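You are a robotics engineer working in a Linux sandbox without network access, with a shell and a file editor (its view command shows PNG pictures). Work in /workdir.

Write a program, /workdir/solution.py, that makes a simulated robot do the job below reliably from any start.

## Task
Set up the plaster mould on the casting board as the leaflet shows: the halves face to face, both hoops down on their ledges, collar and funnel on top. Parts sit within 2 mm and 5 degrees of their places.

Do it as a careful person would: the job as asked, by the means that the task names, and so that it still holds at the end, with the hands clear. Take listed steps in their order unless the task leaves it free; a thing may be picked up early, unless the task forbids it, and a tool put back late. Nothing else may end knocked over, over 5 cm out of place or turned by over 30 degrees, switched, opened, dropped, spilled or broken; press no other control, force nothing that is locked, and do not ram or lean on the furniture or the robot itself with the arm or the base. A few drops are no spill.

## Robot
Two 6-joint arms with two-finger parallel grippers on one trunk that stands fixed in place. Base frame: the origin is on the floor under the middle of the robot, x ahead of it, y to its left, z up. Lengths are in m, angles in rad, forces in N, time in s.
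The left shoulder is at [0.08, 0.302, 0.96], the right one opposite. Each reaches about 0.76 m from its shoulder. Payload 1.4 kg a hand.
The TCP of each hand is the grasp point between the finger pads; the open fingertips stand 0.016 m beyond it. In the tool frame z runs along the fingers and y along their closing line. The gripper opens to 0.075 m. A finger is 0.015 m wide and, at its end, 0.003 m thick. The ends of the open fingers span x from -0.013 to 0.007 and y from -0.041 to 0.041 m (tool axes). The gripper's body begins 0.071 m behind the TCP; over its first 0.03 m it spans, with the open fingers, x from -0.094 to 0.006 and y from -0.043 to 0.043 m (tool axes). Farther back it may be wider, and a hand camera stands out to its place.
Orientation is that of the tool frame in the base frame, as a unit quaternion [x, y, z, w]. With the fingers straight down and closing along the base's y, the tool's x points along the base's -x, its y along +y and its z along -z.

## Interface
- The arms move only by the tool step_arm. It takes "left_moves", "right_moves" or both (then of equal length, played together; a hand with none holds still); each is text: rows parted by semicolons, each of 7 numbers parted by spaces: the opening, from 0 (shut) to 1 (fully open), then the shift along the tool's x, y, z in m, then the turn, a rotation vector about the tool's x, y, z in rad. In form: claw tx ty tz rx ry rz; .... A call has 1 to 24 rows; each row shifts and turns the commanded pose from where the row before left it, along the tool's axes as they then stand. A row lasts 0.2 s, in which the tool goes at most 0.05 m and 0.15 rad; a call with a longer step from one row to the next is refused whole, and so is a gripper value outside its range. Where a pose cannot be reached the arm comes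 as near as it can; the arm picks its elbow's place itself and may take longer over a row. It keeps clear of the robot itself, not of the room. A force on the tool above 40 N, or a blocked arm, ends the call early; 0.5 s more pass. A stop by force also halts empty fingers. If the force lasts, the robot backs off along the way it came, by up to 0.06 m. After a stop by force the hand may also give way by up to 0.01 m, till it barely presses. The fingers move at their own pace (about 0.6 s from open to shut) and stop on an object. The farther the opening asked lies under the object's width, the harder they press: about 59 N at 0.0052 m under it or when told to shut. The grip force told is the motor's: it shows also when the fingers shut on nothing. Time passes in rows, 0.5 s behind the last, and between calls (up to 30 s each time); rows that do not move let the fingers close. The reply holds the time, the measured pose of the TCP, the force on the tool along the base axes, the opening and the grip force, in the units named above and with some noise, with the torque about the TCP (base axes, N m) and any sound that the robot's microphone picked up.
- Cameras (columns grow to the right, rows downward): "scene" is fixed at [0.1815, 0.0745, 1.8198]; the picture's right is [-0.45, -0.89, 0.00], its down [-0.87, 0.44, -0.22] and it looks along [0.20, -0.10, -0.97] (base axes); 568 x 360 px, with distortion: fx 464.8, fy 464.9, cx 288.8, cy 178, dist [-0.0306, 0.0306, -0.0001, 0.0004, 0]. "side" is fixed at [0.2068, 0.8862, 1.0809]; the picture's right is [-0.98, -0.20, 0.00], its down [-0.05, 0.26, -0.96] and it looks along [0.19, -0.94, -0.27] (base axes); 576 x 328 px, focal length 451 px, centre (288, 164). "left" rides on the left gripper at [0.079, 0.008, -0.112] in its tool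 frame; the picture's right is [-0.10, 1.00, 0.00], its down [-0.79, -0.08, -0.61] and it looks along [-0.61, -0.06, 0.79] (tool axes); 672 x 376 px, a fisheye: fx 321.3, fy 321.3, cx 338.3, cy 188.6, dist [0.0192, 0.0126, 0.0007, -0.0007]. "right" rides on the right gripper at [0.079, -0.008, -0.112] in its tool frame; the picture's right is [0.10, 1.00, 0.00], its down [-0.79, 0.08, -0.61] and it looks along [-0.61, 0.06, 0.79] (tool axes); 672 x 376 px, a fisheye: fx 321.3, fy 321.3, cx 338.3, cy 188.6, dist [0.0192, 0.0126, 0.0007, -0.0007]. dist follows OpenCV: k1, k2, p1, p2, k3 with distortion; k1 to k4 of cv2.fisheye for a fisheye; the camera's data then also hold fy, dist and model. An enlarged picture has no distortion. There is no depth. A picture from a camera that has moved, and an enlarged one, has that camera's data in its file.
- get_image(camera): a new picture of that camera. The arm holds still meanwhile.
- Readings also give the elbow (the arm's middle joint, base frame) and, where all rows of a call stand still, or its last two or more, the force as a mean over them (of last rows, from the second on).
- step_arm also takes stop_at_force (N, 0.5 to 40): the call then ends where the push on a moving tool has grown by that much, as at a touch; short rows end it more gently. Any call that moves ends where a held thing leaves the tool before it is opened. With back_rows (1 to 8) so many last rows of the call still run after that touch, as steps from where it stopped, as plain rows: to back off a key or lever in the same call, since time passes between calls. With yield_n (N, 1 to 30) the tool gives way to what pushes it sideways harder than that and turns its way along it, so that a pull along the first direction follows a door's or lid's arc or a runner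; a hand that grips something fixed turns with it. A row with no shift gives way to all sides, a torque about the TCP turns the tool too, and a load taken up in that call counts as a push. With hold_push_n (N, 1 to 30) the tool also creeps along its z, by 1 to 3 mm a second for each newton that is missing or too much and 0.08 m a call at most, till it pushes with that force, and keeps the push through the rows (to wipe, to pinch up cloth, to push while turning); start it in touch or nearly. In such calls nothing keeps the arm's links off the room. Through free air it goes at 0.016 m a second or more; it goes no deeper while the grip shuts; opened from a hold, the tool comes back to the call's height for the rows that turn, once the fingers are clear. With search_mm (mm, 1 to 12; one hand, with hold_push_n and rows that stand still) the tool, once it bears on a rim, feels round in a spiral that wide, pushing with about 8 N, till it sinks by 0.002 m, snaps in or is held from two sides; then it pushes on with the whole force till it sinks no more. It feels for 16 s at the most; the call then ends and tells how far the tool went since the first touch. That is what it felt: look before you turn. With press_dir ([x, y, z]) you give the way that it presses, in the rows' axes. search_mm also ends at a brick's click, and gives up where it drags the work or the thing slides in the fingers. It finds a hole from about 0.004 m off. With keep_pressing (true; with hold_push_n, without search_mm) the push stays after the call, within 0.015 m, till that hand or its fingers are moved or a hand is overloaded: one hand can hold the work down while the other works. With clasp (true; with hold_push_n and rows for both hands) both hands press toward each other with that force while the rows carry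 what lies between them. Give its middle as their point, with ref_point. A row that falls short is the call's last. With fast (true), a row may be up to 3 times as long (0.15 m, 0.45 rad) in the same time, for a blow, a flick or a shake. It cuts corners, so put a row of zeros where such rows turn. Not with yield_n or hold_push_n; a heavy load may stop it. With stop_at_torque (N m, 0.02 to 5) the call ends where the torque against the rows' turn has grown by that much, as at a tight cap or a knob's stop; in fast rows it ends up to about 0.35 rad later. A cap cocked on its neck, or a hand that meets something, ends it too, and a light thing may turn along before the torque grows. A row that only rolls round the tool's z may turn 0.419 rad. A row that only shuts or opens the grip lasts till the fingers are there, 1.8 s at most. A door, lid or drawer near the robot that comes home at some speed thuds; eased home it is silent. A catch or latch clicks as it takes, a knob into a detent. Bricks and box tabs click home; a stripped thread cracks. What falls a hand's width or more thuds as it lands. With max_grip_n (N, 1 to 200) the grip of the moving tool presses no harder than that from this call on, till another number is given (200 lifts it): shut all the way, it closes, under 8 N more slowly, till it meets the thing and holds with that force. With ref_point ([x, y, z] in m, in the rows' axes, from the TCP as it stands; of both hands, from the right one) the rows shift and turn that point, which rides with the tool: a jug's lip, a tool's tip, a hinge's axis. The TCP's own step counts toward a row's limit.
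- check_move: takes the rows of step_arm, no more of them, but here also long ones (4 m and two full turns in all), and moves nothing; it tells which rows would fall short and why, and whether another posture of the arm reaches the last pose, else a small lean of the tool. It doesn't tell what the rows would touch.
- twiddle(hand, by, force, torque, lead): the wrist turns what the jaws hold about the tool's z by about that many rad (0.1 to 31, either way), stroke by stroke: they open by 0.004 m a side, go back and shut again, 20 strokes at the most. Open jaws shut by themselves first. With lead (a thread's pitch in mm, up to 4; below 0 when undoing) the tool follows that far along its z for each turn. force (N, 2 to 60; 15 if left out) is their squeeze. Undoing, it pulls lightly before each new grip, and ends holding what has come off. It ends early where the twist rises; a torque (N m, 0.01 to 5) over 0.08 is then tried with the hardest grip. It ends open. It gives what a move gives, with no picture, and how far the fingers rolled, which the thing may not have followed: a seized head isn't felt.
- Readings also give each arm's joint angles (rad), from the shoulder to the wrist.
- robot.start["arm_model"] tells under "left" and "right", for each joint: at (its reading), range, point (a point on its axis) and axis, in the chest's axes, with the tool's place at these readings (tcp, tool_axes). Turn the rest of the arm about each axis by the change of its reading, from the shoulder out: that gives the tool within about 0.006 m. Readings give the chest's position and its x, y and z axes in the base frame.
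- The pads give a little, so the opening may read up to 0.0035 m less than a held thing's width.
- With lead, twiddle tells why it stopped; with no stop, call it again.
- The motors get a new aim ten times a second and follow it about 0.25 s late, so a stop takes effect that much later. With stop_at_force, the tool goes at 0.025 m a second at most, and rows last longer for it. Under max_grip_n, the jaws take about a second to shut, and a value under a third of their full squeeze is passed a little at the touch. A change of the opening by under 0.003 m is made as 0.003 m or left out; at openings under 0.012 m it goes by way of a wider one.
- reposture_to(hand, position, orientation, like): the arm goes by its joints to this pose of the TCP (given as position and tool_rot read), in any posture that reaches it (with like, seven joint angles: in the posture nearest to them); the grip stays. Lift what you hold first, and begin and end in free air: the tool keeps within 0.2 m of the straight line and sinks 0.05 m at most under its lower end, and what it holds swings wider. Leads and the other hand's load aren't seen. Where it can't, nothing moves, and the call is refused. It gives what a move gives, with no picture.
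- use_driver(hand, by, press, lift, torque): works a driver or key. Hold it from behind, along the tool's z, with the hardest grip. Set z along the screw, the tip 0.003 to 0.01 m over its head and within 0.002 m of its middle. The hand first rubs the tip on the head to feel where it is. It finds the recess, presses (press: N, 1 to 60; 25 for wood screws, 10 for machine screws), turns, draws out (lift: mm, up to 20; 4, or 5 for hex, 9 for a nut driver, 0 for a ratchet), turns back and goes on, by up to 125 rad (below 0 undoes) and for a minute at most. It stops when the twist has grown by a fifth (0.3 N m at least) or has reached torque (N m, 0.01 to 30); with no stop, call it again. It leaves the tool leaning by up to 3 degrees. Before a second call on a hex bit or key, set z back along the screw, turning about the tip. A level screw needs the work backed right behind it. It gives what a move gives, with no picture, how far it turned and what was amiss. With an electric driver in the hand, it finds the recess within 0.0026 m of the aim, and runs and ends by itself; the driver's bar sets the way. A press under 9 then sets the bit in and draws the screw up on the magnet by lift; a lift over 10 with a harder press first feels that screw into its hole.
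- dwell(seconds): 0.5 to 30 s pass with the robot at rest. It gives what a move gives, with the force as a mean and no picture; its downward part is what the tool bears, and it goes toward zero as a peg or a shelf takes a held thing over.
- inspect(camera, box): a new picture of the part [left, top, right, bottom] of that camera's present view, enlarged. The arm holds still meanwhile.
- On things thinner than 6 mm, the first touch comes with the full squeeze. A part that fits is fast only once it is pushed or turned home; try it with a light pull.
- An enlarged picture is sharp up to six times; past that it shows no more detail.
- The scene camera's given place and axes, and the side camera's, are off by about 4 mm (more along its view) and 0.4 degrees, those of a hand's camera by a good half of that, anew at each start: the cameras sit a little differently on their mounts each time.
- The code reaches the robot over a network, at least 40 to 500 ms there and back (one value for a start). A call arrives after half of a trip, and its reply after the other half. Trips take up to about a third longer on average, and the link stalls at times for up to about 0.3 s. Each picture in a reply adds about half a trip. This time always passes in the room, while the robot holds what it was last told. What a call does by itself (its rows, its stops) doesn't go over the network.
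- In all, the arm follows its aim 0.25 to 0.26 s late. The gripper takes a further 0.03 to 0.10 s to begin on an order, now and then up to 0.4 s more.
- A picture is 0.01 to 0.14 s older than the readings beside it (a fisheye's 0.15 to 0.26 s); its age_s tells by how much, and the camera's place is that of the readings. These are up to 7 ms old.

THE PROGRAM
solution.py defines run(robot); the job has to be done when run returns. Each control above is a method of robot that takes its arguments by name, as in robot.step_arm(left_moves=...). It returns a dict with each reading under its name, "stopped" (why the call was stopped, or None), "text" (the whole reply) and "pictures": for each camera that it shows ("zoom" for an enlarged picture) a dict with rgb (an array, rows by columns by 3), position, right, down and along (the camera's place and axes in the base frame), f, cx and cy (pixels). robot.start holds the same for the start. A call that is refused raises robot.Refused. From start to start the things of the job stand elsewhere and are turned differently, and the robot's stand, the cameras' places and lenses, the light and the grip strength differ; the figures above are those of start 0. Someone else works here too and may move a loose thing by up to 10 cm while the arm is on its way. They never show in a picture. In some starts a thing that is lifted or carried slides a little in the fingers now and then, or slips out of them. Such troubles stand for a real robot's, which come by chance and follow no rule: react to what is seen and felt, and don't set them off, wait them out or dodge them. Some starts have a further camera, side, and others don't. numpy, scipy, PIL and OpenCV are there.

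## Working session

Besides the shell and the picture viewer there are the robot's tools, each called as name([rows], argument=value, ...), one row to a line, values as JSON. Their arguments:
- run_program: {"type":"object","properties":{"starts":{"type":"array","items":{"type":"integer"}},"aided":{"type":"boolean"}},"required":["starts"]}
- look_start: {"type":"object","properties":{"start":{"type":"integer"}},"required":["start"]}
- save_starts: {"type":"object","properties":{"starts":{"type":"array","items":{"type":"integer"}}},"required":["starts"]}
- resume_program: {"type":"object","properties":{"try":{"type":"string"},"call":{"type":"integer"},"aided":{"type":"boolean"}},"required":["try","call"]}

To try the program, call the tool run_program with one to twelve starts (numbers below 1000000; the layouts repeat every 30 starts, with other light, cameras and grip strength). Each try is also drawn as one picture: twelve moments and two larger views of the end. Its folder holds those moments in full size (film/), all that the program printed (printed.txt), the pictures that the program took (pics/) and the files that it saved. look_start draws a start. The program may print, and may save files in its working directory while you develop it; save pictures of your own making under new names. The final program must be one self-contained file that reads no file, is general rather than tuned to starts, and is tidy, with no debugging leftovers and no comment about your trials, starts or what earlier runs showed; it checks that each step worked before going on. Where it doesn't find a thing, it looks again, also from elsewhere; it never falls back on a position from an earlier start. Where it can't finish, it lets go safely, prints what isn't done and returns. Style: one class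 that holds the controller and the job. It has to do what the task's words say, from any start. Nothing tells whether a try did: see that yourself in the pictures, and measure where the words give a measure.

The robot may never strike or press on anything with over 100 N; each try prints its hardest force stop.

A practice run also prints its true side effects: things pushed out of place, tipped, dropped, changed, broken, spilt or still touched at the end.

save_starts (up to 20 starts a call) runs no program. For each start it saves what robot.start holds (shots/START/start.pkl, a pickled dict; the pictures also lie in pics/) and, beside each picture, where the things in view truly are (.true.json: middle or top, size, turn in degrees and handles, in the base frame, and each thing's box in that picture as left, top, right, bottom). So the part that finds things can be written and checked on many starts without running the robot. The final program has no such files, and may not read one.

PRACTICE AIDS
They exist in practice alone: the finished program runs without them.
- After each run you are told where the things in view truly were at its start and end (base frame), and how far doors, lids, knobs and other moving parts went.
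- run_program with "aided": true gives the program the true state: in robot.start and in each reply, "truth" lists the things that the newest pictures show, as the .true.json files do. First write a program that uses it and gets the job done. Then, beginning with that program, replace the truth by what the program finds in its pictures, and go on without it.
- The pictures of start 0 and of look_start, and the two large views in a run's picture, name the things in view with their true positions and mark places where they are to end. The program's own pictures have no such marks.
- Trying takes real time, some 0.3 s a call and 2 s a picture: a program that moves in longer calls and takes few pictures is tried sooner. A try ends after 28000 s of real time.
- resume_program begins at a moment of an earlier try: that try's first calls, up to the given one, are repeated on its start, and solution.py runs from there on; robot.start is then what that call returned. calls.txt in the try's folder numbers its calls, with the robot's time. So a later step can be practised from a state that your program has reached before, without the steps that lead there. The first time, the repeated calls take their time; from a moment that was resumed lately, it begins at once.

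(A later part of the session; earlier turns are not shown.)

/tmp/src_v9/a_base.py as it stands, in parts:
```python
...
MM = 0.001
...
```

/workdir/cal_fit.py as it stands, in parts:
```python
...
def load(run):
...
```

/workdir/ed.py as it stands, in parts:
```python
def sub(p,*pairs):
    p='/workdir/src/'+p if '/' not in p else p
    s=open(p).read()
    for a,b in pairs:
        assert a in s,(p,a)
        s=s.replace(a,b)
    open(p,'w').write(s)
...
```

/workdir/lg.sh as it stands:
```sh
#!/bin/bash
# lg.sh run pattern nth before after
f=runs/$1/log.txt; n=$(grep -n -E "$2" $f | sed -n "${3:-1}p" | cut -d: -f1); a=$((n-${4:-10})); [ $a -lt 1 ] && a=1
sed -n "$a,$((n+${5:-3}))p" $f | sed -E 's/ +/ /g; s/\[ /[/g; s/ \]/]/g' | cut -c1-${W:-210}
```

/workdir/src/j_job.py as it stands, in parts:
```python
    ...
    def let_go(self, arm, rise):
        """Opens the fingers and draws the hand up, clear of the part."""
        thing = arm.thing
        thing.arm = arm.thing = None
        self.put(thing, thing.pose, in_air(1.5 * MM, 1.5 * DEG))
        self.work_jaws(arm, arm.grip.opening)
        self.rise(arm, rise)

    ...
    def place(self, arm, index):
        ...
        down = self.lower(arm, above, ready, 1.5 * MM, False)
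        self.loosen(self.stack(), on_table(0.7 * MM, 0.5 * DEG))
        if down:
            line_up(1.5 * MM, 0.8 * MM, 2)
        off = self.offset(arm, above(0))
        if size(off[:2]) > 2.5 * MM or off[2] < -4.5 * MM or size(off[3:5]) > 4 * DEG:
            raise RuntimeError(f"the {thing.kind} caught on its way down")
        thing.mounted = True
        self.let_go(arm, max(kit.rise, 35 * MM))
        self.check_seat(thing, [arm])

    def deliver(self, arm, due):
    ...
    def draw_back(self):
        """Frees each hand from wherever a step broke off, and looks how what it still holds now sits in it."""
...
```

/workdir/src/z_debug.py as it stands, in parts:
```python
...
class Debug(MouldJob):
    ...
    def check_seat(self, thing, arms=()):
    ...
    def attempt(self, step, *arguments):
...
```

View /workdir/runs/052_start168/film.png

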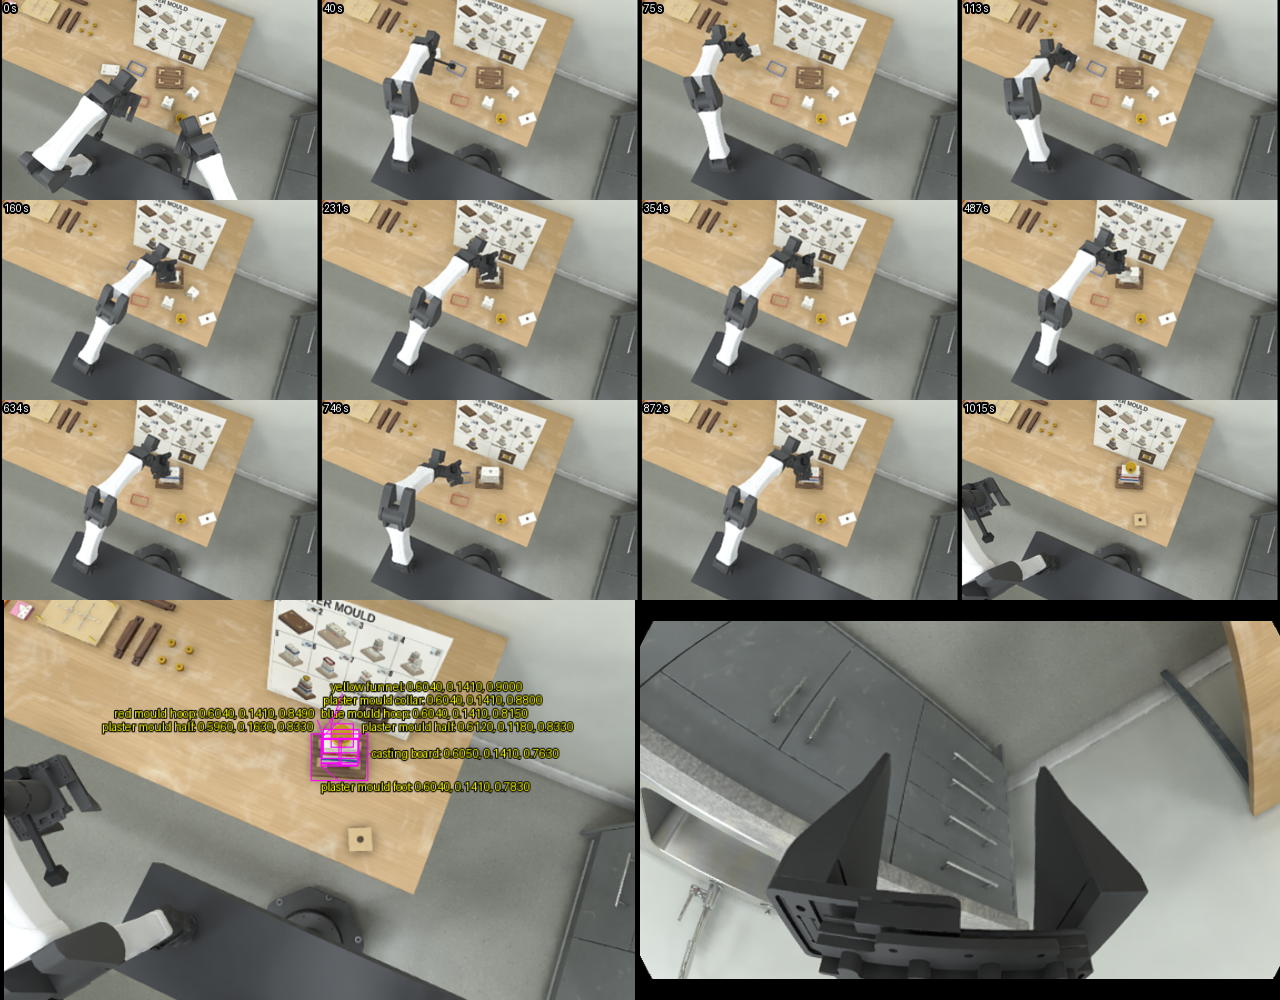

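```bash
cd /workdir && grep -n -i -E "stopped short|TROUBLE" runs/052_start168/log.txt | cut -c1-150; W=230 ./lg.sh 052_start168 "stopped short" 1 22 14
```

```text
7:[  40.0] TROUBLE the foot isn't where it was 
76:[ 232.3] TROUBLE the left arm stopped short: None 
107:[ 306.4] TROUBLE the half didn't go home 
131:[ 373.6] TROUBLE the half caught on its way down 
146:[ 413.3] TROUBLE the half caught on its way down 
223:[ 634.3] TROUBLE the blue caught on its way down 
234:[ 665.9] TROUBLE the blue caught on its way down 
245:[ 696.0] TROUBLE the blue caught on its way down 
[176.1] look#29 1.6s tool [2.46 -1.04 1.12 0.08 -0.28 -0.15] doubt 0.9 board:128/0.92 foot:56/0.85 half:167/0.47
[176.1] settle 4.7 -> 4.7 in 0 [-2.98 2.88 -5.19 0.52 1. 0.24]
[180.2] look#30 1.3s tool [1.68 0.34 -1.03 -0.01 -0.06 0.12] doubt 0.7 board:181/0.95 foot:65/0.87 half:209/0.92 half:17/0.83
[180.2] settle 1.8 -> 1.8 in 0 [-1.59 0.46 -1.64 0.16 0.28 -0.03]
[187.1] lower 24->0 (0.6 0.1 -0.3) (-0.0 0.8 -0.4) (0.3 -0.3 0.6) (0.6 1.0 -0.6) [0.22 -0.26 0.21] j3 1.44
[188.4] look#31 1.1s tool [0.46 0.42 0.13 -0.01 -0.06 0.07] doubt 0.7 board:168/0.92 foot:47/0.91 half:206/0.95 half:37/0.86
[188.4] settle 0.8 -> 0.8 in 0 [0.22 0.69 -0.72 0.23 -0.21 0.19]
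[196.0] look#32 2.2s tool [0.31 0.28 0.2 0.01 -0. 0.02] doubt 0.7 board:185/0.96 foot:91/0.90 half*:174/0.92 half:24/0.88 slid [0.27 0.39 -0.57 -0.21 0.16 0.15]
[196.0] picked width 45.7 force 32.1 in-hand off [0.69 0.39 0.16 -0.21 0.05 0.15]
[196.0] PLACE half 1
[202.9] look#33 1.4s tool [0.06 0.09 -0.22 0.07 -0.07 -0.03] doubt 0.5 board:151/0.96 foot:105/0.91 half*:175/0.92 collar:78/0.96 slid [-0.06 0.02 0.03 -0.09 -0.24 -0.05]
[202.9] settle 1.6 -> 1.6 in 0 [0.58 -1.13 1.82 -0.56 -0.16 -0.79]
[211.4] lower 40->10 (2.4 -1.0 5.5) (2.2 -1.5 -0.8) (-0.8 0.2 -4.9) (-0.8 -0.2 1.8) (-0.2 -0.1 -2.5) [0. 0.14 -0.2] j3 0.76
[212.7] look#34 1.9s tool [0.38 0.41 -0.22 0.01 -0.04 0.06] doubt 0.5 board:135/0.95 foot:47/0.94 half*:167/0.92 collar:81/0.96 slid [0.01 0.02 -0.02 -0.05 -0.06 0.]
[217.2] settle 1.3 -> 2.2 in 3 [-1.81 1.14 -1.19 0.21 0.1 -0.52]
[218.5] look#35 1.5s tool [-0.02 -0.12 0.03 0.01 -0.02 -0.01] doubt 0.5 board:137/0.94 foot:47/0.94 half*:167/0.92 collar:78/0.96 slid [-0.02 0.01 0.01 -0.03 -0.04 -0.]
[221.8] settle 2.3 -> 0.6 in 2 [-0.39 0.32 -0.21 -0.17 0.07 -0.26]
[223.1] look#36 1.8s tool [-0.12 -0.2 0.12 -0.01 0.02 0.] doubt 0.5 board:145/0.95 foot:47/0.94 half*:168/0.93 collar:81/0.96 slid [-0.04 0. 0.05 -0.01 -0.05 0.01]
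[226.6] lower 10->2 (1.2 1.4 1.9) (0.6 0.6 -0.0) [-0.09 -0.17 0.02] j3 0.77
[228.0] look#37 1.7s tool [0.06 0.29 0.04 0.03 -0.02 0.04] doubt 0.6 board:154/0.94 foot:50/0.88 half*:167/0.93 collar:125/0.98 slid [0.03 0. -0.04 0. 0.03 0.02]
[230.8] >> left hand out of reach, approached as far as the arm can: row 1 (row 1: the arm can't take that pose from this posture; short by 0.0 m and 0.07 rad)
[232.3] >> left hand out of reach, approached as far as the arm can: row 3 (row 3: the arm can't take that pose from this posture; short by 0.008 m and 0.0 rad)
[232.3] TROUBLE the left arm stopped short: None 
[232.3] ^^^ widths [0.0678, 0.075] tool [[0.595, 0.13, 0.885], [0.214, -0.509, 1.073]]
[236.6] PLAN half left cost 10.3 lean 54 width 46 grip [0.53 0. 70.7] spot None 0.3s
[243.2] CREPT [0.76 -0.15 1.74 -0.04 -0.2 -0.03] j3 0.74
[243.2] look#38 1.7s tool [1.4 0.08 2.47 -0.03 -0.39 0.] doubt 1.2 half:116/0.93 collar:52/0.93
[245.5] settle 9.1 -> 1.5 in 1 [0.94 1.1 0.72 0.01 0.13 0.09]
[248.7] look#39 1.1s tool [0.27 0.3 -0.04 0.03 -0.07 0.02] doubt 0.6 board:58/0.95 half:173/0.94 collar:89/0.97
[248.7] settle 1.8 -> 1.8 in 0 [-1.41 -1.07 -0.79 0.08 0. -0.06]
[255.2] lower 24->0 (-1.4 -0.8 -3.8) (0.6 1.0 1.3) (0.3 -0.1 2.5) (0.0 0.4 -1.1) [0.03 0.03 0.05] j3 0.93
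[257.9] CREPT [-0.14 0.12 -0.75 0.01 0.1 0.] j3 0.93
[257.9] look#40 1.6s tool [0.15 0.17 -0.51 -0.05 0.04 -0.01] doubt 0.5 board:108/0.95 half:129/0.88 collar:92/0.89
[257.9] settle 0.5 -> 0.5 in 0 [-0.13 0.32 -0.72 0.05 -0.07 0.05]
[265.4] CREPT [0.1 -0.07 0.49 -0.03 -0.04 0.02] j3 0.81
[265.4] look#41 1.9s tool [0.18 0.4 0.14 0.01 0. 0.09] doubt 0.7 board:56/0.95 foot:29/0.58 half*:152/0.95 collar:98/0.97 slid [0.18 -0.04 0.21 -0.08 -0.37 -0.05]
[265.4] picked width 45.7 force 32.7 in-hand off [1.77 -0.04 0.16 -0.08 -0.16 -0.05]
```

```bash
cd /workdir && cat src/z_debug.py | head -120
```

```text
import pickle, time, traceback
np.set_printoptions(suppress=True, linewidth=200, precision=2)
UN = np.array([MM] * 3 + [DEG] * 3)
SAVE = True
LOG = open('log.txt', 'w')


class Debug(MouldJob):
    shots = 0
    lags = []
    drawn = []

    def say(self, *a):
        print(f"[{self.reply['t']:6.1f}]", *a, flush=True, file=LOG)

    def come_to_rest(self, arm):
        t, T = self.reply['t'], self.tool(arm)
        super().come_to_rest(arm)
        if size(gap(T, self.tool(arm))[:3]) > 0.5 * MM:
            self.say("  CREPT", gap(T, self.tool(arm)) / UN, "j3 %.2f" % arm.read[2])

    def picture(self, camera, region):
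        self.drawn = []
        self.shots += 1
        v = super().picture(camera, region)
        self.state = SAVE and camera != "scene" and pickle.dumps(dict(arm=camera, arms=self.arms, things=self.things, covariance=self.covariance, table=self.table, easel=self.easel, clutter=self.clutter))
        return v

    def play(self, arm, aims):
        try:
            super().play(arm, aims)
        finally:
            for l in self.reply["text"].split("\n"):
                if not l.startswith(("t:", "left_", "right_", "chest", "left joints allow", "right joints allow", "stops so far")) and l.strip():
                    self.say("   >>", l[:200])

    def drive(self, arm, path, free=True):
        before, dr, start = arm.read.copy(), arm.drag.copy(), self.joints(arm)
        super().drive(arm, path, free)
        self.lags.append(dict(hand=arm.hand, before=before, start=start, path=np.array(path), aim=arm.aim.copy(), read=arm.read.copy(), drag=dr,
                              free=free, held=arm.thing and arm.thing.kind, now=self.joints(arm), t=self.reply['t']))

    def settle(self, arm, goal, *a, **k):
        n, m = len(self.lags), self.miss(arm, goal)
        super().settle(arm, goal, *a, **k)
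        self.say(f"  settle {m/MM:.1f} -> {self.miss(arm, goal)/MM:.1f} in {len(self.lags)-n}", self.offset(arm, goal) / UN)

    def lower(self, arm, above, start, end, free=True):
        n, glide, log = len(self.lags), self.glide, []

        def spy(arm, goal, *a):
            glide(arm, goal, *a)
            log.append("(%.1f %.1f %.1f)" % tuple(self.offset(arm, goal)[:3] / MM))
        self.glide = spy
        try:
            r = super().lower(arm, above, start, end, free)
        finally:
            del self.glide
            self.say(f"  lower {start/MM:.0f}->{end/MM:.0f}", " ".join(log), (self.offset(arm, above(end)) / UN)[3:], "j3 %.2f" % arm.read[2])
        return r

    def match(self, view, arm, subjects):
        r = super().match(view, arm, subjects)
        r.held = bool(subjects) and subjects[0].arm is not None
        return r

    def absorb(self, r):
        self.drawn.append(r.edges)
        super().absorb(r)

    def dump(self, v, arm, tag=""):
        im = np.ascontiguousarray(v.rgb[:, :, ::-1].astype(np.uint8))
        for e in self.drawn:
            for u, ok, o in zip(e.pixels, e.found, e.outline):
                cv2.circle(im, tuple(np.round(u * 8).astype(int)), 9, ((0, 200, 0) if o else (255, 120, 0)) if ok else ((0, 0, 255) if o else (255, 0, 255)), -1, cv2.LINE_AA, 3)
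        cv2.imwrite(f"o{self.shots:03d}{tag}.jpg", im)

    def look(self, arm):
        t0, c0 = self.tool(arm), time.time()
        h0 = arm.thing and arm.thing.in_hand
        v = self.last_view = super().look(arm)
        self.say(f"  look#{self.shots} {time.time()-c0:.1f}s tool", gap(t0, self.tool(arm)) / UN, f"doubt {self.doubt(arm)/MM:.1f}",
                 " ".join(f"{t.kind}{'*' * bool(t.arm)}:{t.count}/{t.support:.2f}" for t in self.things if t.pose is not None and t.count >= 15),
                 *(["slid", gap(h0, arm.thing.in_hand) / UN] if arm.thing else []))
        self.dump(v, arm)
        if SAVE:
            import zlib
            open(f"s{self.shots:03d}.pkz", "wb").write(zlib.compress(self.state, 1))
        return v

    def likeliest(self, view, arm, thing, guesses, spread):
        g, m = super().likeliest(view, arm, thing, guesses, spread)
        self.say(f"  likeliest {thing.kind} merit {m} guess", [i for i, x in enumerate(guesses) if np.array_equal(x, g)])
        return g, m

    def survey(self):
        super().survey()
        self.say("SURVEY", self.shots, "easel", self.easel and (self.easel.pose[:2, 3].round(3), round(heading(self.easel.pose) / DEG)), "clutter", [c.shape.middle[:2].round(2).tolist() for c in self.clutter])
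        self.say("   ", "; ".join(f"{t.kind} " + ("LOST" if t.pose is None else f"{t.pose[0,3]:.3f} {t.pose[1,3]:.3f} {heading(t.pose)/DEG:.0f}") for t in self.things))

    def adopt(self, group, frame, doubt):
        if self.surveys:
            self.say("  adopt", group[0].thing.kind, frame[:2, 3].round(3).tolist(), round(heading(frame) / DEG), "tilt", round(tilt(frame) / DEG), "rest", group[0].pose[2, :3].round(1))
        super().adopt(group, frame, doubt)

    def plan_pick(self, kind):
        t = time.time()
        p = super().plan_pick(kind)
        T = p.thing.pose @ p.grip.taking
        self.say(f"PLAN {p.thing.kind} {p.arm.hand} cost {p.cost:.1f} lean {np.arcsin(-T[2,0])/DEG:.0f} width {p.grip.width/MM:.0f} grip", p.grip.taking[:3, 3] / MM, "spot", None if p.spot is None else (p.spot[:2, 3], round(heading(p.spot) / DEG)), f"{time.time()-t:.1f}s")
        return p

    def plan_clearing(self):
        p = super().plan_clearing()
        if p:
            self.say('PLAN CLEAR', p.thing.kind, p.arm.hand, p.cost, p.spot[:2, 3])
        return p
```

```bash
cd /workdir && python3 - <<'E'
import pickle, numpy as np
np.set_printoptions(precision=3,suppress=True,linewidth=200)
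L=pickle.load(open('runs/052_start168/lags.pkl','rb'))
for l in L:
    if 205<l['t']<245: print(round(l['t'],1), 'aim',l['aim'],'read',l['read'], 'lim', round(l['aim'][3]-0.33*l['aim'][2],3))
E
grep -n -E "^ *(1[0-9][0-9]) " runs/052_start168/calls.txt | sed -n 1,3p | cut -c1-200; grep -n -E " 2(28|29|30|31|32|33|34|35|36)\.[0-9]" runs/052_start168/calls.txt | cut -c1-400 | head -20
```

```text
205.2 aim [ 0.138  1.1    0.646  0.977  0.856 -0.903] read [ 0.144  1.092  0.646  0.984  0.869 -0.895] lim 0.764
206.4 aim [ 0.136  1.041  0.689  0.944  0.851 -0.907] read [ 0.14   1.064  0.705  0.944  0.857 -0.904] lim 0.717
208.1 aim [ 0.151  1.084  0.707  0.921  0.857 -0.893] read [ 0.146  1.069  0.709  0.925  0.857 -0.897] lim 0.687
209.9 aim [ 0.144  1.091  0.729  0.897  0.865 -0.906] read [ 0.145  1.085  0.723  0.903  0.857 -0.903] lim 0.656
211.4 aim [ 0.151  1.041  0.76   0.87   0.866 -0.893] read [ 0.147  1.068  0.764  0.872  0.861 -0.895] lim 0.62
214.7 aim [ 0.147  1.085  0.748  0.877  0.851 -0.903] read [ 0.147  1.079  0.75   0.878  0.86  -0.897] lim 0.63
215.9 aim [ 0.149  1.068  0.743  0.883  0.86  -0.879] read [ 0.148  1.08   0.745  0.883  0.86  -0.883] lim 0.637
217.2 aim [ 0.148  1.07   0.745  0.875  0.86  -0.894] read [ 0.149  1.077  0.752  0.871  0.86  -0.888] lim 0.629
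220.5 aim [ 0.149  1.066  0.746  0.887  0.86  -0.911] read [ 0.15   1.077  0.752  0.881  0.86  -0.906] lim 0.641
221.8 aim [ 0.15   1.066  0.746  0.881  0.872 -0.89 ] read [ 0.149  1.078  0.75   0.881  0.864 -0.896] lim 0.635
225.4 aim [ 0.138  1.093  0.758  0.869  0.851 -0.908] read [ 0.144  1.099  0.733  0.892  0.854 -0.909] lim 0.619
226.6 aim [ 0.138  1.054  0.773  0.853  0.866 -0.897] read [ 0.144  1.087  0.766  0.864  0.861 -0.901] lim 0.598
236.6 aim [ 0.151  1.13   0.327  1.195  0.877 -0.857] read [ 0.15   1.1    0.421  1.143  0.869 -0.864] lim 1.087
240.5 aim [ 0.16   1.006  0.726  0.842  0.78  -0.821] read [ 0.157  0.983  0.755  0.827  0.787 -0.828] lim 0.603
100:100 176.1 s dwell
101:101 176.4 s inspect
102:102 178.9 s step_arm
136:136 228.0 s dwell
137:137 228.3 s inspect
138:138 230.8 s step_arm
139:139 232.3 s step_arm
140:140 233.7 s step_arm
141:141 236.6 s step_arm
```

```bash
cd /workdir && grep -l "out of reach" runs/04[4-9]*/log.txt runs/05*/log.txt 2>/dev/null | wc -l; grep -h "out of reach" runs/04[0-9]*/log.txt runs/05*/log.txt | cut -c1-220 | head -30
```

```text
1
[ 447.2]    >> right hand out of reach, approached as far as the arm can: row 13 (row 13: joint 4 at its end (1 is at the shoulder); short by 0.01 m and 0.052 rad)
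[ 230.8]    >> left hand out of reach, approached as far as the arm can: row 1 (row 1: the arm can't take that pose from this posture; short by 0.0 m and 0.07 rad)
[ 232.3]    >> left hand out of reach, approached as far as the arm can: row 3 (row 3: the arm can't take that pose from this posture; short by 0.008 m and 0.0 rad)
```

```bash
cd /workdir && rm -rf /tmp/src_v10 && cp -r src /tmp/src_v10 && python3 - <<'E'
from ed import *
sub('j_job.py', ("""        self.let_go(arm, max(kit.rise, 35 * MM))
        self.check_seat(thing, [arm])
""", """        if not self.attempt(self.let_go, arm, max(kit.rise, 35 * MM)):
            self.draw_back()
        self.check_seat(thing, [arm])
"""))
E
python3 build.py; sed -n 120,170p src/z_debug.py; cat sm.sh
```

```text
2115 lines

    def pick(self, arm, thing, grip):
        super().pick(arm, thing, grip)
        if arm.thing: self.say(f" picked width {arm.width/MM:.1f} force {self.reply[arm.hand + '_grip_force']} in-hand off", gap(inverse(grip.holding), thing.in_hand) / UN)

    def place(self, arm, index):
        self.say(" PLACE", arm.thing.kind, index)
        super().place(arm, index)

    def set_down(self, arm, plan):
        spot = plan.spot
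        self.say(" SET DOWN", arm.thing.kind, spot[:2, 3].round(3).tolist(), round(heading(spot) / DEG))
        super().set_down(arm, plan)

    def check_seat(self, thing, arms=()):
        seat = min(self.seats(thing.kind), key=lambda seat: size(gap(seat, thing.pose) * MISS_WEIGHTS))
        self.say("  released at", gap(np.eye(4), inverse(seat) @ thing.pose) / UN)
        try:
            super().check_seat(thing, arms)
        finally:
            if thing.pose is not None:
                self.say(f"  seat check {thing.count}/{thing.support:.2f}", gap(np.eye(4), inverse(seat) @ thing.pose) / UN)
                self.dump(self.last_view, None, "i")
        self.say(" SEATED", thing.kind)

    def attempt(self, step, *arguments):
        def spy(*a):
            try:
                step(*a)
            except Exception as e:
                self.say("TROUBLE", e, "" if isinstance(e, RuntimeError) else traceback.format_exc())
                raise
        ok = super().attempt(spy, *arguments)
        if not ok:
            self.say("  ^^^ widths", [a.width for a in self.arms], "tool", [self.tool(a)[:3, 3].round(3).tolist() for a in self.arms])
        return ok


def run(robot):
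    job = Debug(robot)
    try:
        job.run()
    except Exception:
        print(traceback.format_exc())
    for arm in job.arms:
        job.say(arm.hand, "offsets", arm.model[OFFSETS] / DEG, "base", arm.model[BASE] / UN, "mount", arm.model[MOUNT] / UN, "drag", arm.drag)
    pickle.dump(job.lags, open("lags.pkl", "wb"))
#!/bin/bash
# summary of troubles for runs matching a prefix
for r in runs/$1*; do [ -f $r/log.txt ] && { s=$(grep -h "TROUBLE" $r/log.txt | sed 's/.*TROUBLE //' | cut -c1-60 | sort | uniq -c | sed 's/^ *//' | tr '\n' ';'); echo "$r $(tail -1 $r/printed.txt) $s"; }; done
```

run_program(starts=[170])

```text
start 170: the program ran to its end; ended at 467 s after 290 calls; force stops 0; side effects: none; picture: runs/053_start170/film.png
truly, at the start (base frame, m): casting board middle [0.467, 0.125, 0.763], turned -93.0 degrees; plaster mould foot middle [0.324, 0.368, 0.763], turned 89.0 degrees; plaster mould half middle [0.404, -0.13, 0.793], turned -88.0 degrees; plaster mould half middle [0.435, -0.01, 0.793], turned -139.0 degrees; blue mould hoop middle [0.553, 0.311, 0.757], turned 45.0 degrees; red mould hoop middle [0.338, 0.187, 0.757], turned -118.0 degrees; plaster mould collar middle [0.559, -0.03, 0.76], turned -153.0 degrees; yellow funnel middle [0.299, -0.013, 0.781], turned -101.0 degrees; funnel holder middle [0.299, -0.013, 0.76], turned -101.0 degrees
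truly, at the end (base frame, m): casting board middle [0.467, 0.125, 0.763], turned -93.0 degrees; plaster mould foot middle [0.466, 0.125, 0.783], turned -93.0 degrees; plaster mould half middle [0.468, 0.149, 0.833], turned 87.0 degrees; plaster mould half middle [0.465, 0.101, 0.833], turned -93.0 degrees; blue mould hoop middle [0.466, 0.125, 0.815], turned -93.0 degrees; red mould hoop middle [0.466, 0.126, 0.849], turned 87.0 degrees; plaster mould collar middle [0.466, 0.125, 0.88], turned -93.0 degrees; yellow funnel middle [0.466, 0.125, 0.9], turned -27.0 degrees
The mould is set up.
```

run_program(starts=[171,172,173,174,175,176,177,178,179,180,181,182])

```text
start 171: the program ran to its end; ended at 453 s after 312 calls; force stops 0; side effects: none; picture: runs/054_start171/film.png
truly, at the start (base frame, m): casting board middle [0.494, 0.065, 0.763], turned -80.0 degrees; plaster mould foot middle [0.339, 0.32, 0.763], turned 70.0 degrees; plaster mould half middle [0.533, -0.171, 0.793], turned -38.0 degrees; plaster mould half middle [0.353, 0.056, 0.793], turned -125.0 degrees; blue mould hoop middle [0.494, 0.366, 0.757], turned 99.0 degrees; red mould hoop middle [0.528, 0.247, 0.757], turned -81.0 degrees; plaster mould collar middle [0.447, -0.082, 0.76], turned 78.0 degrees; yellow funnel middle [0.357, -0.088, 0.781], turned -110.0 degrees; funnel holder middle [0.357, -0.088, 0.76], turned -110.0 degrees
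truly, at the end (base frame, m): casting board middle [0.494, 0.065, 0.763], turned -80.0 degrees; plaster mould foot middle [0.494, 0.065, 0.783], turned -80.0 degrees; plaster mould half middle [0.49, 0.089, 0.833], turned 100.0 degrees; plaster mould half middle [0.498, 0.042, 0.833], turned -80.0 degrees; blue mould hoop middle [0.494, 0.066, 0.815], turned 100.0 degrees; red mould hoop middle [0.494, 0.066, 0.849], turned -80.0 degrees; plaster mould collar middle [0.494, 0.066, 0.88], turned 100.0 degrees; yellow funnel middle [0.494, 0.065, 0.9], turned -84.0 degrees
The mould is set up.

start 172: the program ran to its end; ended at 667 s after 456 calls; force stops 0; side effects: none; picture: runs/054_start172/film.png
truly, at the start (base frame, m): casting board middle [0.651, 0.073, 0.763], turned 5.0 degrees; plaster mould foot middle [0.475, 0.128, 0.763], turned -176.0 degrees; plaster mould half middle [0.464, 0.041, 0.793], turned -155.0 degrees; plaster mould half middle [0.623, -0.109, 0.793], turned -64.0 degrees; blue mould hoop middle [0.494, 0.296, 0.757], turned 156.0 degrees; red mould hoop middle [0.691, 0.268, 0.757], turned -142.0 degrees; plaster mould collar middle [0.524, -0.161, 0.76], turned 21.0 degrees; yellow funnel middle [0.484, -0.064, 0.781], turned -75.0 degrees; funnel holder middle [0.484, -0.064, 0.76], turned -75.0 degrees
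truly, at the end (base frame, m): casting board middle [0.651, 0.073, 0.763], turned 5.0 degrees; plaster mould foot middle [0.65, 0.074, 0.783], turned -175.0 degrees; plaster mould half middle [0.626, 0.072, 0.833], turned -175.0 degrees; plaster mould half middle [0.674, 0.076, 0.833], turned 5.0 degrees; blue mould hoop middle [0.651, 0.074, 0.815], turned -175.0 degrees; red mould hoop middle [0.65, 0.074, 0.849], turned -175.0 degrees; plaster mould collar middle [0.65, 0.074, 0.88], turned 5.0 degrees; yellow funnel middle [0.65, 0.074, 0.9], turned -67.0 degrees
Trouble: the half caught on its way down.
The mould is set up.

start 173: the program ran to its end; ended at 511 s after 348 calls; force stops 0; side effects: none; picture: runs/054_start173/film.png
truly, at the start (base frame, m): casting board middle [0.425, -0.027, 0.763], turned -98.0 degrees; plaster mould foot middle [0.312, 0.147, 0.763], turned -109.0 degrees; plaster mould half middle [0.299, -0.004, 0.793], turned -159.0 degrees; plaster mould half middle [0.48, -0.206, 0.793], turned -156.0 degrees; blue mould hoop middle [0.412, 0.13, 0.757], turned -76.0 degrees; red mould hoop middle [0.513, 0.161, 0.757], turned -102.0 degrees; plaster mould collar middle [0.377, -0.262, 0.76], turned 82.0 degrees; yellow funnel middle [0.295, -0.161, 0.781], turned -89.0 degrees; funnel holder middle [0.295, -0.161, 0.76], turned -89.0 degrees; plaster mould leaflet middle [0.701, -0.056, 0.883], turned -92.0 degrees
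truly, at the end (base frame, m): casting board middle [0.425, -0.027, 0.763], turned -98.0 degrees; plaster mould foot middle [0.425, -0.027, 0.783], turned -97.0 degrees; plaster mould half middle [0.422, -0.051, 0.833], turned -97.0 degrees; plaster mould half middle [0.428, -0.003, 0.833], turned 83.0 degrees; blue mould hoop middle [0.425, -0.027, 0.815], turned -97.0 degrees; red mould hoop middle [0.425, -0.026, 0.849], turned -97.0 degrees; plaster mould collar middle [0.425, -0.027, 0.88], turned 83.0 degrees; yellow funnel middle [0.424, -0.026, 0.9], turned -168.0 degrees
Trouble: the collar caught on its way down.
The mould is set up.

start 174: the program ran to its end; ended at 474 s after 333 calls; force stops 0; side effects: none; picture: runs/054_start174/film.png
truly, at the start (base frame, m): casting board middle [0.474, -0.043, 0.763], turned -163.0 degrees; plaster mould foot middle [0.395, 0.112, 0.763], turned -117.0 degrees; plaster mould half middle [0.313, -0.049, 0.793], turned -140.0 degrees; plaster mould half middle [0.504, -0.269, 0.793], turned 77.0 degrees; blue mould hoop middle [0.298, 0.157, 0.757], turned -90.0 degrees; red mould hoop middle [0.43, 0.27, 0.757], turned 117.0 degrees; plaster mould collar middle [0.417, -0.275, 0.76], turned 105.0 degrees; yellow funnel middle [0.308, -0.198, 0.781], turned -112.0 degrees; funnel holder middle [0.308, -0.198, 0.76], turned -112.0 degrees
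truly, at the end (base frame, m): casting board middle [0.474, -0.043, 0.763], turned -163.0 degrees; plaster mould foot middle [0.474, -0.043, 0.783], turned -163.0 degrees; plaster mould half middle [0.451, -0.05, 0.833], turned -163.0 degrees; plaster mould half middle [0.497, -0.036, 0.833], turned 17.0 degrees; blue mould hoop middle [0.474, -0.043, 0.815], turned -163.0 degrees; red mould hoop middle [0.474, -0.044, 0.849], turned -163.0 degrees; plaster mould collar middle [0.474, -0.043, 0.88], turned -163.0 degrees; yellow funnel middle [0.473, -0.043, 0.9], turned 170.0 degrees
Trouble: the red caught on its way down.
The mould is set up.

start 175: the program ran to its end; ended at 533 s after 360 calls; force stops 0; side effects: none; picture: runs/054_start175/film.png
truly, at the start (base frame, m): casting board middle [0.36, -0.059, 0.763], turned -138.0 degrees; plaster mould foot middle [0.544, 0.127, 0.763], turned 54.0 degrees; plaster mould half middle [0.558, -0.236, 0.793], turned -178.0 degrees; plaster mould half middle [0.455, -0.207, 0.793], turned 118.0 degrees; blue mould hoop middle [0.346, 0.134, 0.757], turned -113.0 degrees; red mould hoop middle [0.525, -0.029, 0.757], turned 12.0 degrees; plaster mould collar middle [0.317, -0.319, 0.76], turned -39.0 degrees; yellow funnel middle [0.365, -0.222, 0.781], turned -77.0 degrees; funnel holder middle [0.365, -0.222, 0.76], turned -77.0 degrees
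truly, at the end (base frame, m): casting board middle [0.36, -0.059, 0.763], turned -138.0 degrees; plaster mould foot middle [0.359, -0.059, 0.783], turned -138.0 degrees; plaster mould half middle [0.341, -0.075, 0.833], turned -139.0 degrees; plaster mould half middle [0.378, -0.043, 0.833], turned 41.0 degrees; blue mould hoop middle [0.36, -0.059, 0.815], turned -138.0 degrees; red mould hoop middle [0.36, -0.059, 0.849], turned 42.0 degrees; plaster mould collar middle [0.36, -0.059, 0.88], turned 41.0 degrees; yellow funnel middle [0.359, -0.06, 0.9], turned -125.0 degrees; funnel holder middle [0.365, -0.222, 0.76], turned -77.0 degrees
Trouble: the collar isn't where it was.
The mould is set up.

start 176: the program ran to its end; ended at 732 s after 498 calls; force stops 0; side effects: none; picture: runs/054_start176/film.png
truly, at the start (base frame, m): casting board middle [0.534, 0.084, 0.763], turned 6.0 degrees; plaster mould foot middle [0.365, 0.23, 0.763], turned 23.0 degrees; plaster mould half middle [0.564, -0.076, 0.793], turned 99.0 degrees; plaster mould half middle [0.353, 0.043, 0.793], turned 69.0 degrees; blue mould hoop middle [0.566, 0.243, 0.757], turned -99.0 degrees; red mould hoop middle [0.587, 0.361, 0.757], turned 98.0 degrees; plaster mould collar middle [0.43, -0.177, 0.76], turned 179.0 degrees; yellow funnel middle [0.352, -0.05, 0.781], turned -77.0 degrees; funnel holder middle [0.352, -0.05, 0.76], turned -77.0 degrees
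truly, at the end (base frame, m): casting board middle [0.534, 0.084, 0.763], turned 6.0 degrees; plaster mould foot middle [0.534, 0.083, 0.783], turned 6.0 degrees; plaster mould half middle [0.558, 0.085, 0.833], turned 6.0 degrees; plaster mould half middle [0.51, 0.081, 0.833], turned -174.0 degrees; blue mould hoop middle [0.534, 0.083, 0.815], turned 6.0 degrees; red mould hoop middle [0.534, 0.083, 0.849], turned -174.0 degrees; plaster mould collar middle [0.534, 0.083, 0.88], turned -174.0 degrees; yellow funnel middle [0.534, 0.083, 0.9], turned -47.0 degrees
Trouble: the half caught on its way down.
Trouble: the blue didn't go home.
Trouble: the left arm stopped short: stopped in row 8 (left hand): the held thing left the tool; the commanded pose is now the measured one.
The mould is set up.

start 177: the program ran to its end; ended at 479 s after 351 calls; force stops 0; side effects: none; picture: runs/054_start177/film.png
truly, at the start (base frame, m): casting board middle [0.434, -0.004, 0.763], turned 5.0 degrees; plaster mould foot middle [0.322, 0.275, 0.763], turned -13.0 degrees; plaster mould half middle [0.4, -0.231, 0.793], turned -60.0 degrees; plaster mould half middle [0.577, -0.277, 0.793], turned 3.0 degrees; blue mould hoop middle [0.273, 0.154, 0.757], turned -83.0 degrees; red mould hoop middle [0.461, 0.178, 0.757], turned 71.0 degrees; plaster mould collar middle [0.266, 0.02, 0.76], turned 57.0 degrees; yellow funnel middle [0.252, -0.183, 0.781], turned -89.0 degrees; funnel holder middle [0.252, -0.183, 0.76], turned -89.0 degrees; plaster mould leaflet middle [0.694, 0.027, 0.883], turned -83.0 degrees
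truly, at the end (base frame, m): casting board middle [0.434, -0.004, 0.763], turned 5.0 degrees; plaster mould foot middle [0.434, -0.004, 0.783], turned 5.0 degrees; plaster mould half middle [0.458, -0.002, 0.833], turned 5.0 degrees; plaster mould half middle [0.41, -0.006, 0.833], turned -175.0 degrees; blue mould hoop middle [0.433, -0.005, 0.815], turned -175.0 degrees; red mould hoop middle [0.434, -0.005, 0.849], turned 5.0 degrees; plaster mould collar middle [0.434, -0.004, 0.88], turned -175.0 degrees; yellow funnel middle [0.433, -0.004, 0.9], turned -45.0 degrees; brass thumb nut middle [0.52, 0.517, 0.757], turned 90.0 degrees
The mould is set up.

start 178: the program ran to its end; ended at 622 s after 431 calls; force stops 0; side effects: none; picture: runs/054_start178/film.png
truly, at the start (base frame, m): casting board middle [0.521, -0.079, 0.763], turned -86.0 degrees; plaster mould foot middle [0.418, 0.087, 0.763], turned 97.0 degrees; plaster mould half middle [0.422, -0.323, 0.793], turned 53.0 degrees; plaster mould half middle [0.626, -0.24, 0.793], turned -3.0 degrees; blue mould hoop middle [0.548, 0.186, 0.757], turned 19.0 degrees; red mould hoop middle [0.592, 0.089, 0.757], turned -165.0 degrees; plaster mould collar middle [0.539, -0.269, 0.76], turned -88.0 degrees; yellow funnel middle [0.404, -0.192, 0.781], turned -82.0 degrees; funnel holder middle [0.404, -0.192, 0.76], turned -82.0 degrees; brass thumb nut middle [0.67, 0.467, 0.757], turned 90.0 degrees
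truly, at the end (base frame, m): casting board middle [0.521, -0.079, 0.763], turned -86.0 degrees; plaster mould foot middle [0.52, -0.079, 0.783], turned 93.0 degrees; plaster mould half middle [0.519, -0.055, 0.833], turned 93.0 degrees; plaster mould half middle [0.522, -0.103, 0.833], turned -87.0 degrees; blue mould hoop middle [0.521, -0.079, 0.815], turned -87.0 degrees; red mould hoop middle [0.52, -0.079, 0.849], turned 94.0 degrees; plaster mould collar middle [0.52, -0.079, 0.88], turned -86.0 degrees; yellow funnel middle [0.52, -0.079, 0.9], turned 12.0 degrees
Trouble: the half caught on its way down.
Trouble: the red isn't where it was.
Trouble: the red caught on its way down.
The mould is set up.

start 179: the program ran to its end; ended at 473 s after 301 calls; force stops 0; side effects: none; picture: runs/054_start179/film.png
truly, at the start (base frame, m): casting board middle [0.389, 0.044, 0.763], turned -124.0 degrees; plaster mould foot middle [0.439, 0.336, 0.763], turned 113.0 degrees; plaster mould half middle [0.516, -0.11, 0.793], turned -91.0 degrees; plaster mould half middle [0.491, -0.208, 0.793], turned 97.0 degrees; blue mould hoop middle [0.466, 0.216, 0.757], turned -91.0 degrees; red mould hoop middle [0.552, 0.096, 0.757], turned -93.0 degrees; plaster mould collar middle [0.387, -0.207, 0.76], turned 145.0 degrees; yellow funnel middle [0.41, -0.11, 0.781], turned -106.0 degrees; funnel holder middle [0.41, -0.11, 0.76], turned -106.0 degrees
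truly, at the end (base frame, m): casting board middle [0.389, 0.044, 0.763], turned -124.0 degrees; plaster mould foot middle [0.389, 0.044, 0.783], turned 56.0 degrees; plaster mould half middle [0.402, 0.064, 0.833], turned 56.0 degrees; plaster mould half middle [0.375, 0.024, 0.833], turned -124.0 degrees; blue mould hoop middle [0.389, 0.044, 0.815], turned -124.0 degrees; red mould hoop middle [0.389, 0.044, 0.849], turned -124.0 degrees; plaster mould collar middle [0.389, 0.044, 0.88], turned -124.0 degrees; yellow funnel middle [0.388, 0.044, 0.9], turned -149.0 degrees
Trouble: the foot isn't where it was.
The mould is set up.

start 180: the program ran to its end; ended at 474 s after 338 calls; force stops 0; side effects: none; picture: runs/054_start180/film.png
truly, at the start (base frame, m): casting board middle [0.44, 0.13, 0.763], turned -90.0 degrees; plaster mould foot middle [0.302, 0.095, 0.763], turned -19.0 degrees; plaster mould half middle [0.555, 0.213, 0.793], turned 57.0 degrees; plaster mould half middle [0.556, -0.019, 0.793], turned -53.0 degrees; blue mould hoop middle [0.308, 0.292, 0.757], turned -67.0 degrees; red mould hoop middle [0.565, 0.351, 0.757], turned -82.0 degrees; plaster mould collar middle [0.427, -0.03, 0.76], turned 154.0 degrees; yellow funnel middle [0.299, -0.016, 0.781], turned -105.0 degrees; funnel holder middle [0.299, -0.016, 0.76], turned -105.0 degrees
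truly, at the end (base frame, m): casting board middle [0.44, 0.13, 0.763], turned -90.0 degrees; plaster mould foot middle [0.44, 0.13, 0.783], turned -90.0 degrees; plaster mould half middle [0.44, 0.105, 0.833], turned -90.0 degrees; plaster mould half middle [0.44, 0.153, 0.833], turned 90.0 degrees; blue mould hoop middle [0.44, 0.13, 0.815], turned -90.0 degrees; red mould hoop middle [0.441, 0.13, 0.849], turned -90.0 degrees; plaster mould collar middle [0.44, 0.13, 0.88], turned 90.0 degrees; yellow funnel middle [0.44, 0.13, 0.9], turned -66.0 degrees
The mould is set up.

start 181: the program ran to its end; ended at 564 s after 399 calls; force stops 0; side effects: none; picture: runs/054_start181/film.png
truly, at the start (base frame, m): casting board middle [0.475, 0.056, 0.763], turned -44.0 degrees; plaster mould foot middle [0.217, 0.155, 0.763], turned 121.0 degrees; plaster mould half middle [0.34, 0.026, 0.793], turned 122.0 degrees; plaster mould half middle [0.631, 0.071, 0.793], turned -151.0 degrees; blue mould hoop middle [0.354, 0.161, 0.757], turned -37.0 degrees; red mould hoop middle [0.45, 0.232, 0.757], turned 27.0 degrees; plaster mould collar middle [0.576, -0.155, 0.76], turned 70.0 degrees; yellow funnel middle [0.456, -0.08, 0.781], turned -37.0 degrees; funnel holder middle [0.456, -0.08, 0.76], turned -37.0 degrees; plaster mould leaflet middle [0.668, 0.285, 0.883], turned -42.0 degrees
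truly, at the end (base frame, m): casting board middle [0.475, 0.056, 0.763], turned -44.0 degrees; plaster mould foot middle [0.475, 0.056, 0.783], turned 135.0 degrees; plaster mould half middle [0.458, 0.073, 0.833], turned 135.0 degrees; plaster mould half middle [0.492, 0.039, 0.833], turned -45.0 degrees; blue mould hoop middle [0.474, 0.056, 0.815], turned -45.0 degrees; red mould hoop middle [0.474, 0.056, 0.849], turned -45.0 degrees; plaster mould collar middle [0.475, 0.056, 0.88], turned 135.0 degrees; yellow funnel middle [0.474, 0.056, 0.9], turned -27.0 degrees; brass thumb nut middle [0.179, 0.556, 0.757], turned 135.0 degrees; brass thumb nut middle [0.221, 0.599, 0.757], turned 135.0 degrees; short frame rail middle [0.111, 0.667, 0.757], turned -135.0 degrees; short frame rail middle [0.066, 0.712, 0.757], turned 45.0 degrees; unfired bud vase middle [0.488, 0.686, 0.788], turned -45.0 degrees; long frame rail middle [0.151, 0.815, 0.757], turned 135.0 degrees
The mould is set up.

start 182: the program ran to its end; ended at 499 s after 364 calls; force stops 0; side effects: none; picture: runs/054_start182/film.png
truly, at the start (base frame, m): casting board middle [0.487, 0.174, 0.763], turned -89.0 degrees; plaster mould foot middle [0.356, 0.103, 0.763], turned -129.0 degrees; plaster mould half middle [0.546, 0.025, 0.793], turned -33.0 degrees; plaster mould half middle [0.516, -0.09, 0.793], turned -62.0 degrees; blue mould hoop middle [0.531, 0.403, 0.757], turned 11.0 degrees; red mould hoop middle [0.605, 0.184, 0.757], turned -92.0 degrees; plaster mould collar middle [0.389, -0.118, 0.76], turned -74.0 degrees; yellow funnel middle [0.363, -0.016, 0.781], turned -96.0 degrees; funnel holder middle [0.363, -0.016, 0.76], turned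 -96.0 degrees
truly, at the end (base frame, m): casting board middle [0.487, 0.174, 0.763], turned -89.0 degrees; plaster mould foot middle [0.487, 0.174, 0.783], turned 91.0 degrees; plaster mould half middle [0.488, 0.15, 0.833], turned -89.0 degrees; plaster mould half middle [0.487, 0.198, 0.833], turned 91.0 degrees; blue mould hoop middle [0.487, 0.174, 0.815], turned -89.0 degrees; red mould hoop middle [0.487, 0.174, 0.849], turned -89.0 degrees; plaster mould collar middle [0.487, 0.174, 0.88], turned -89.0 degrees; yellow funnel middle [0.487, 0.174, 0.9], turned -60.0 degrees
The mould is set up.
```

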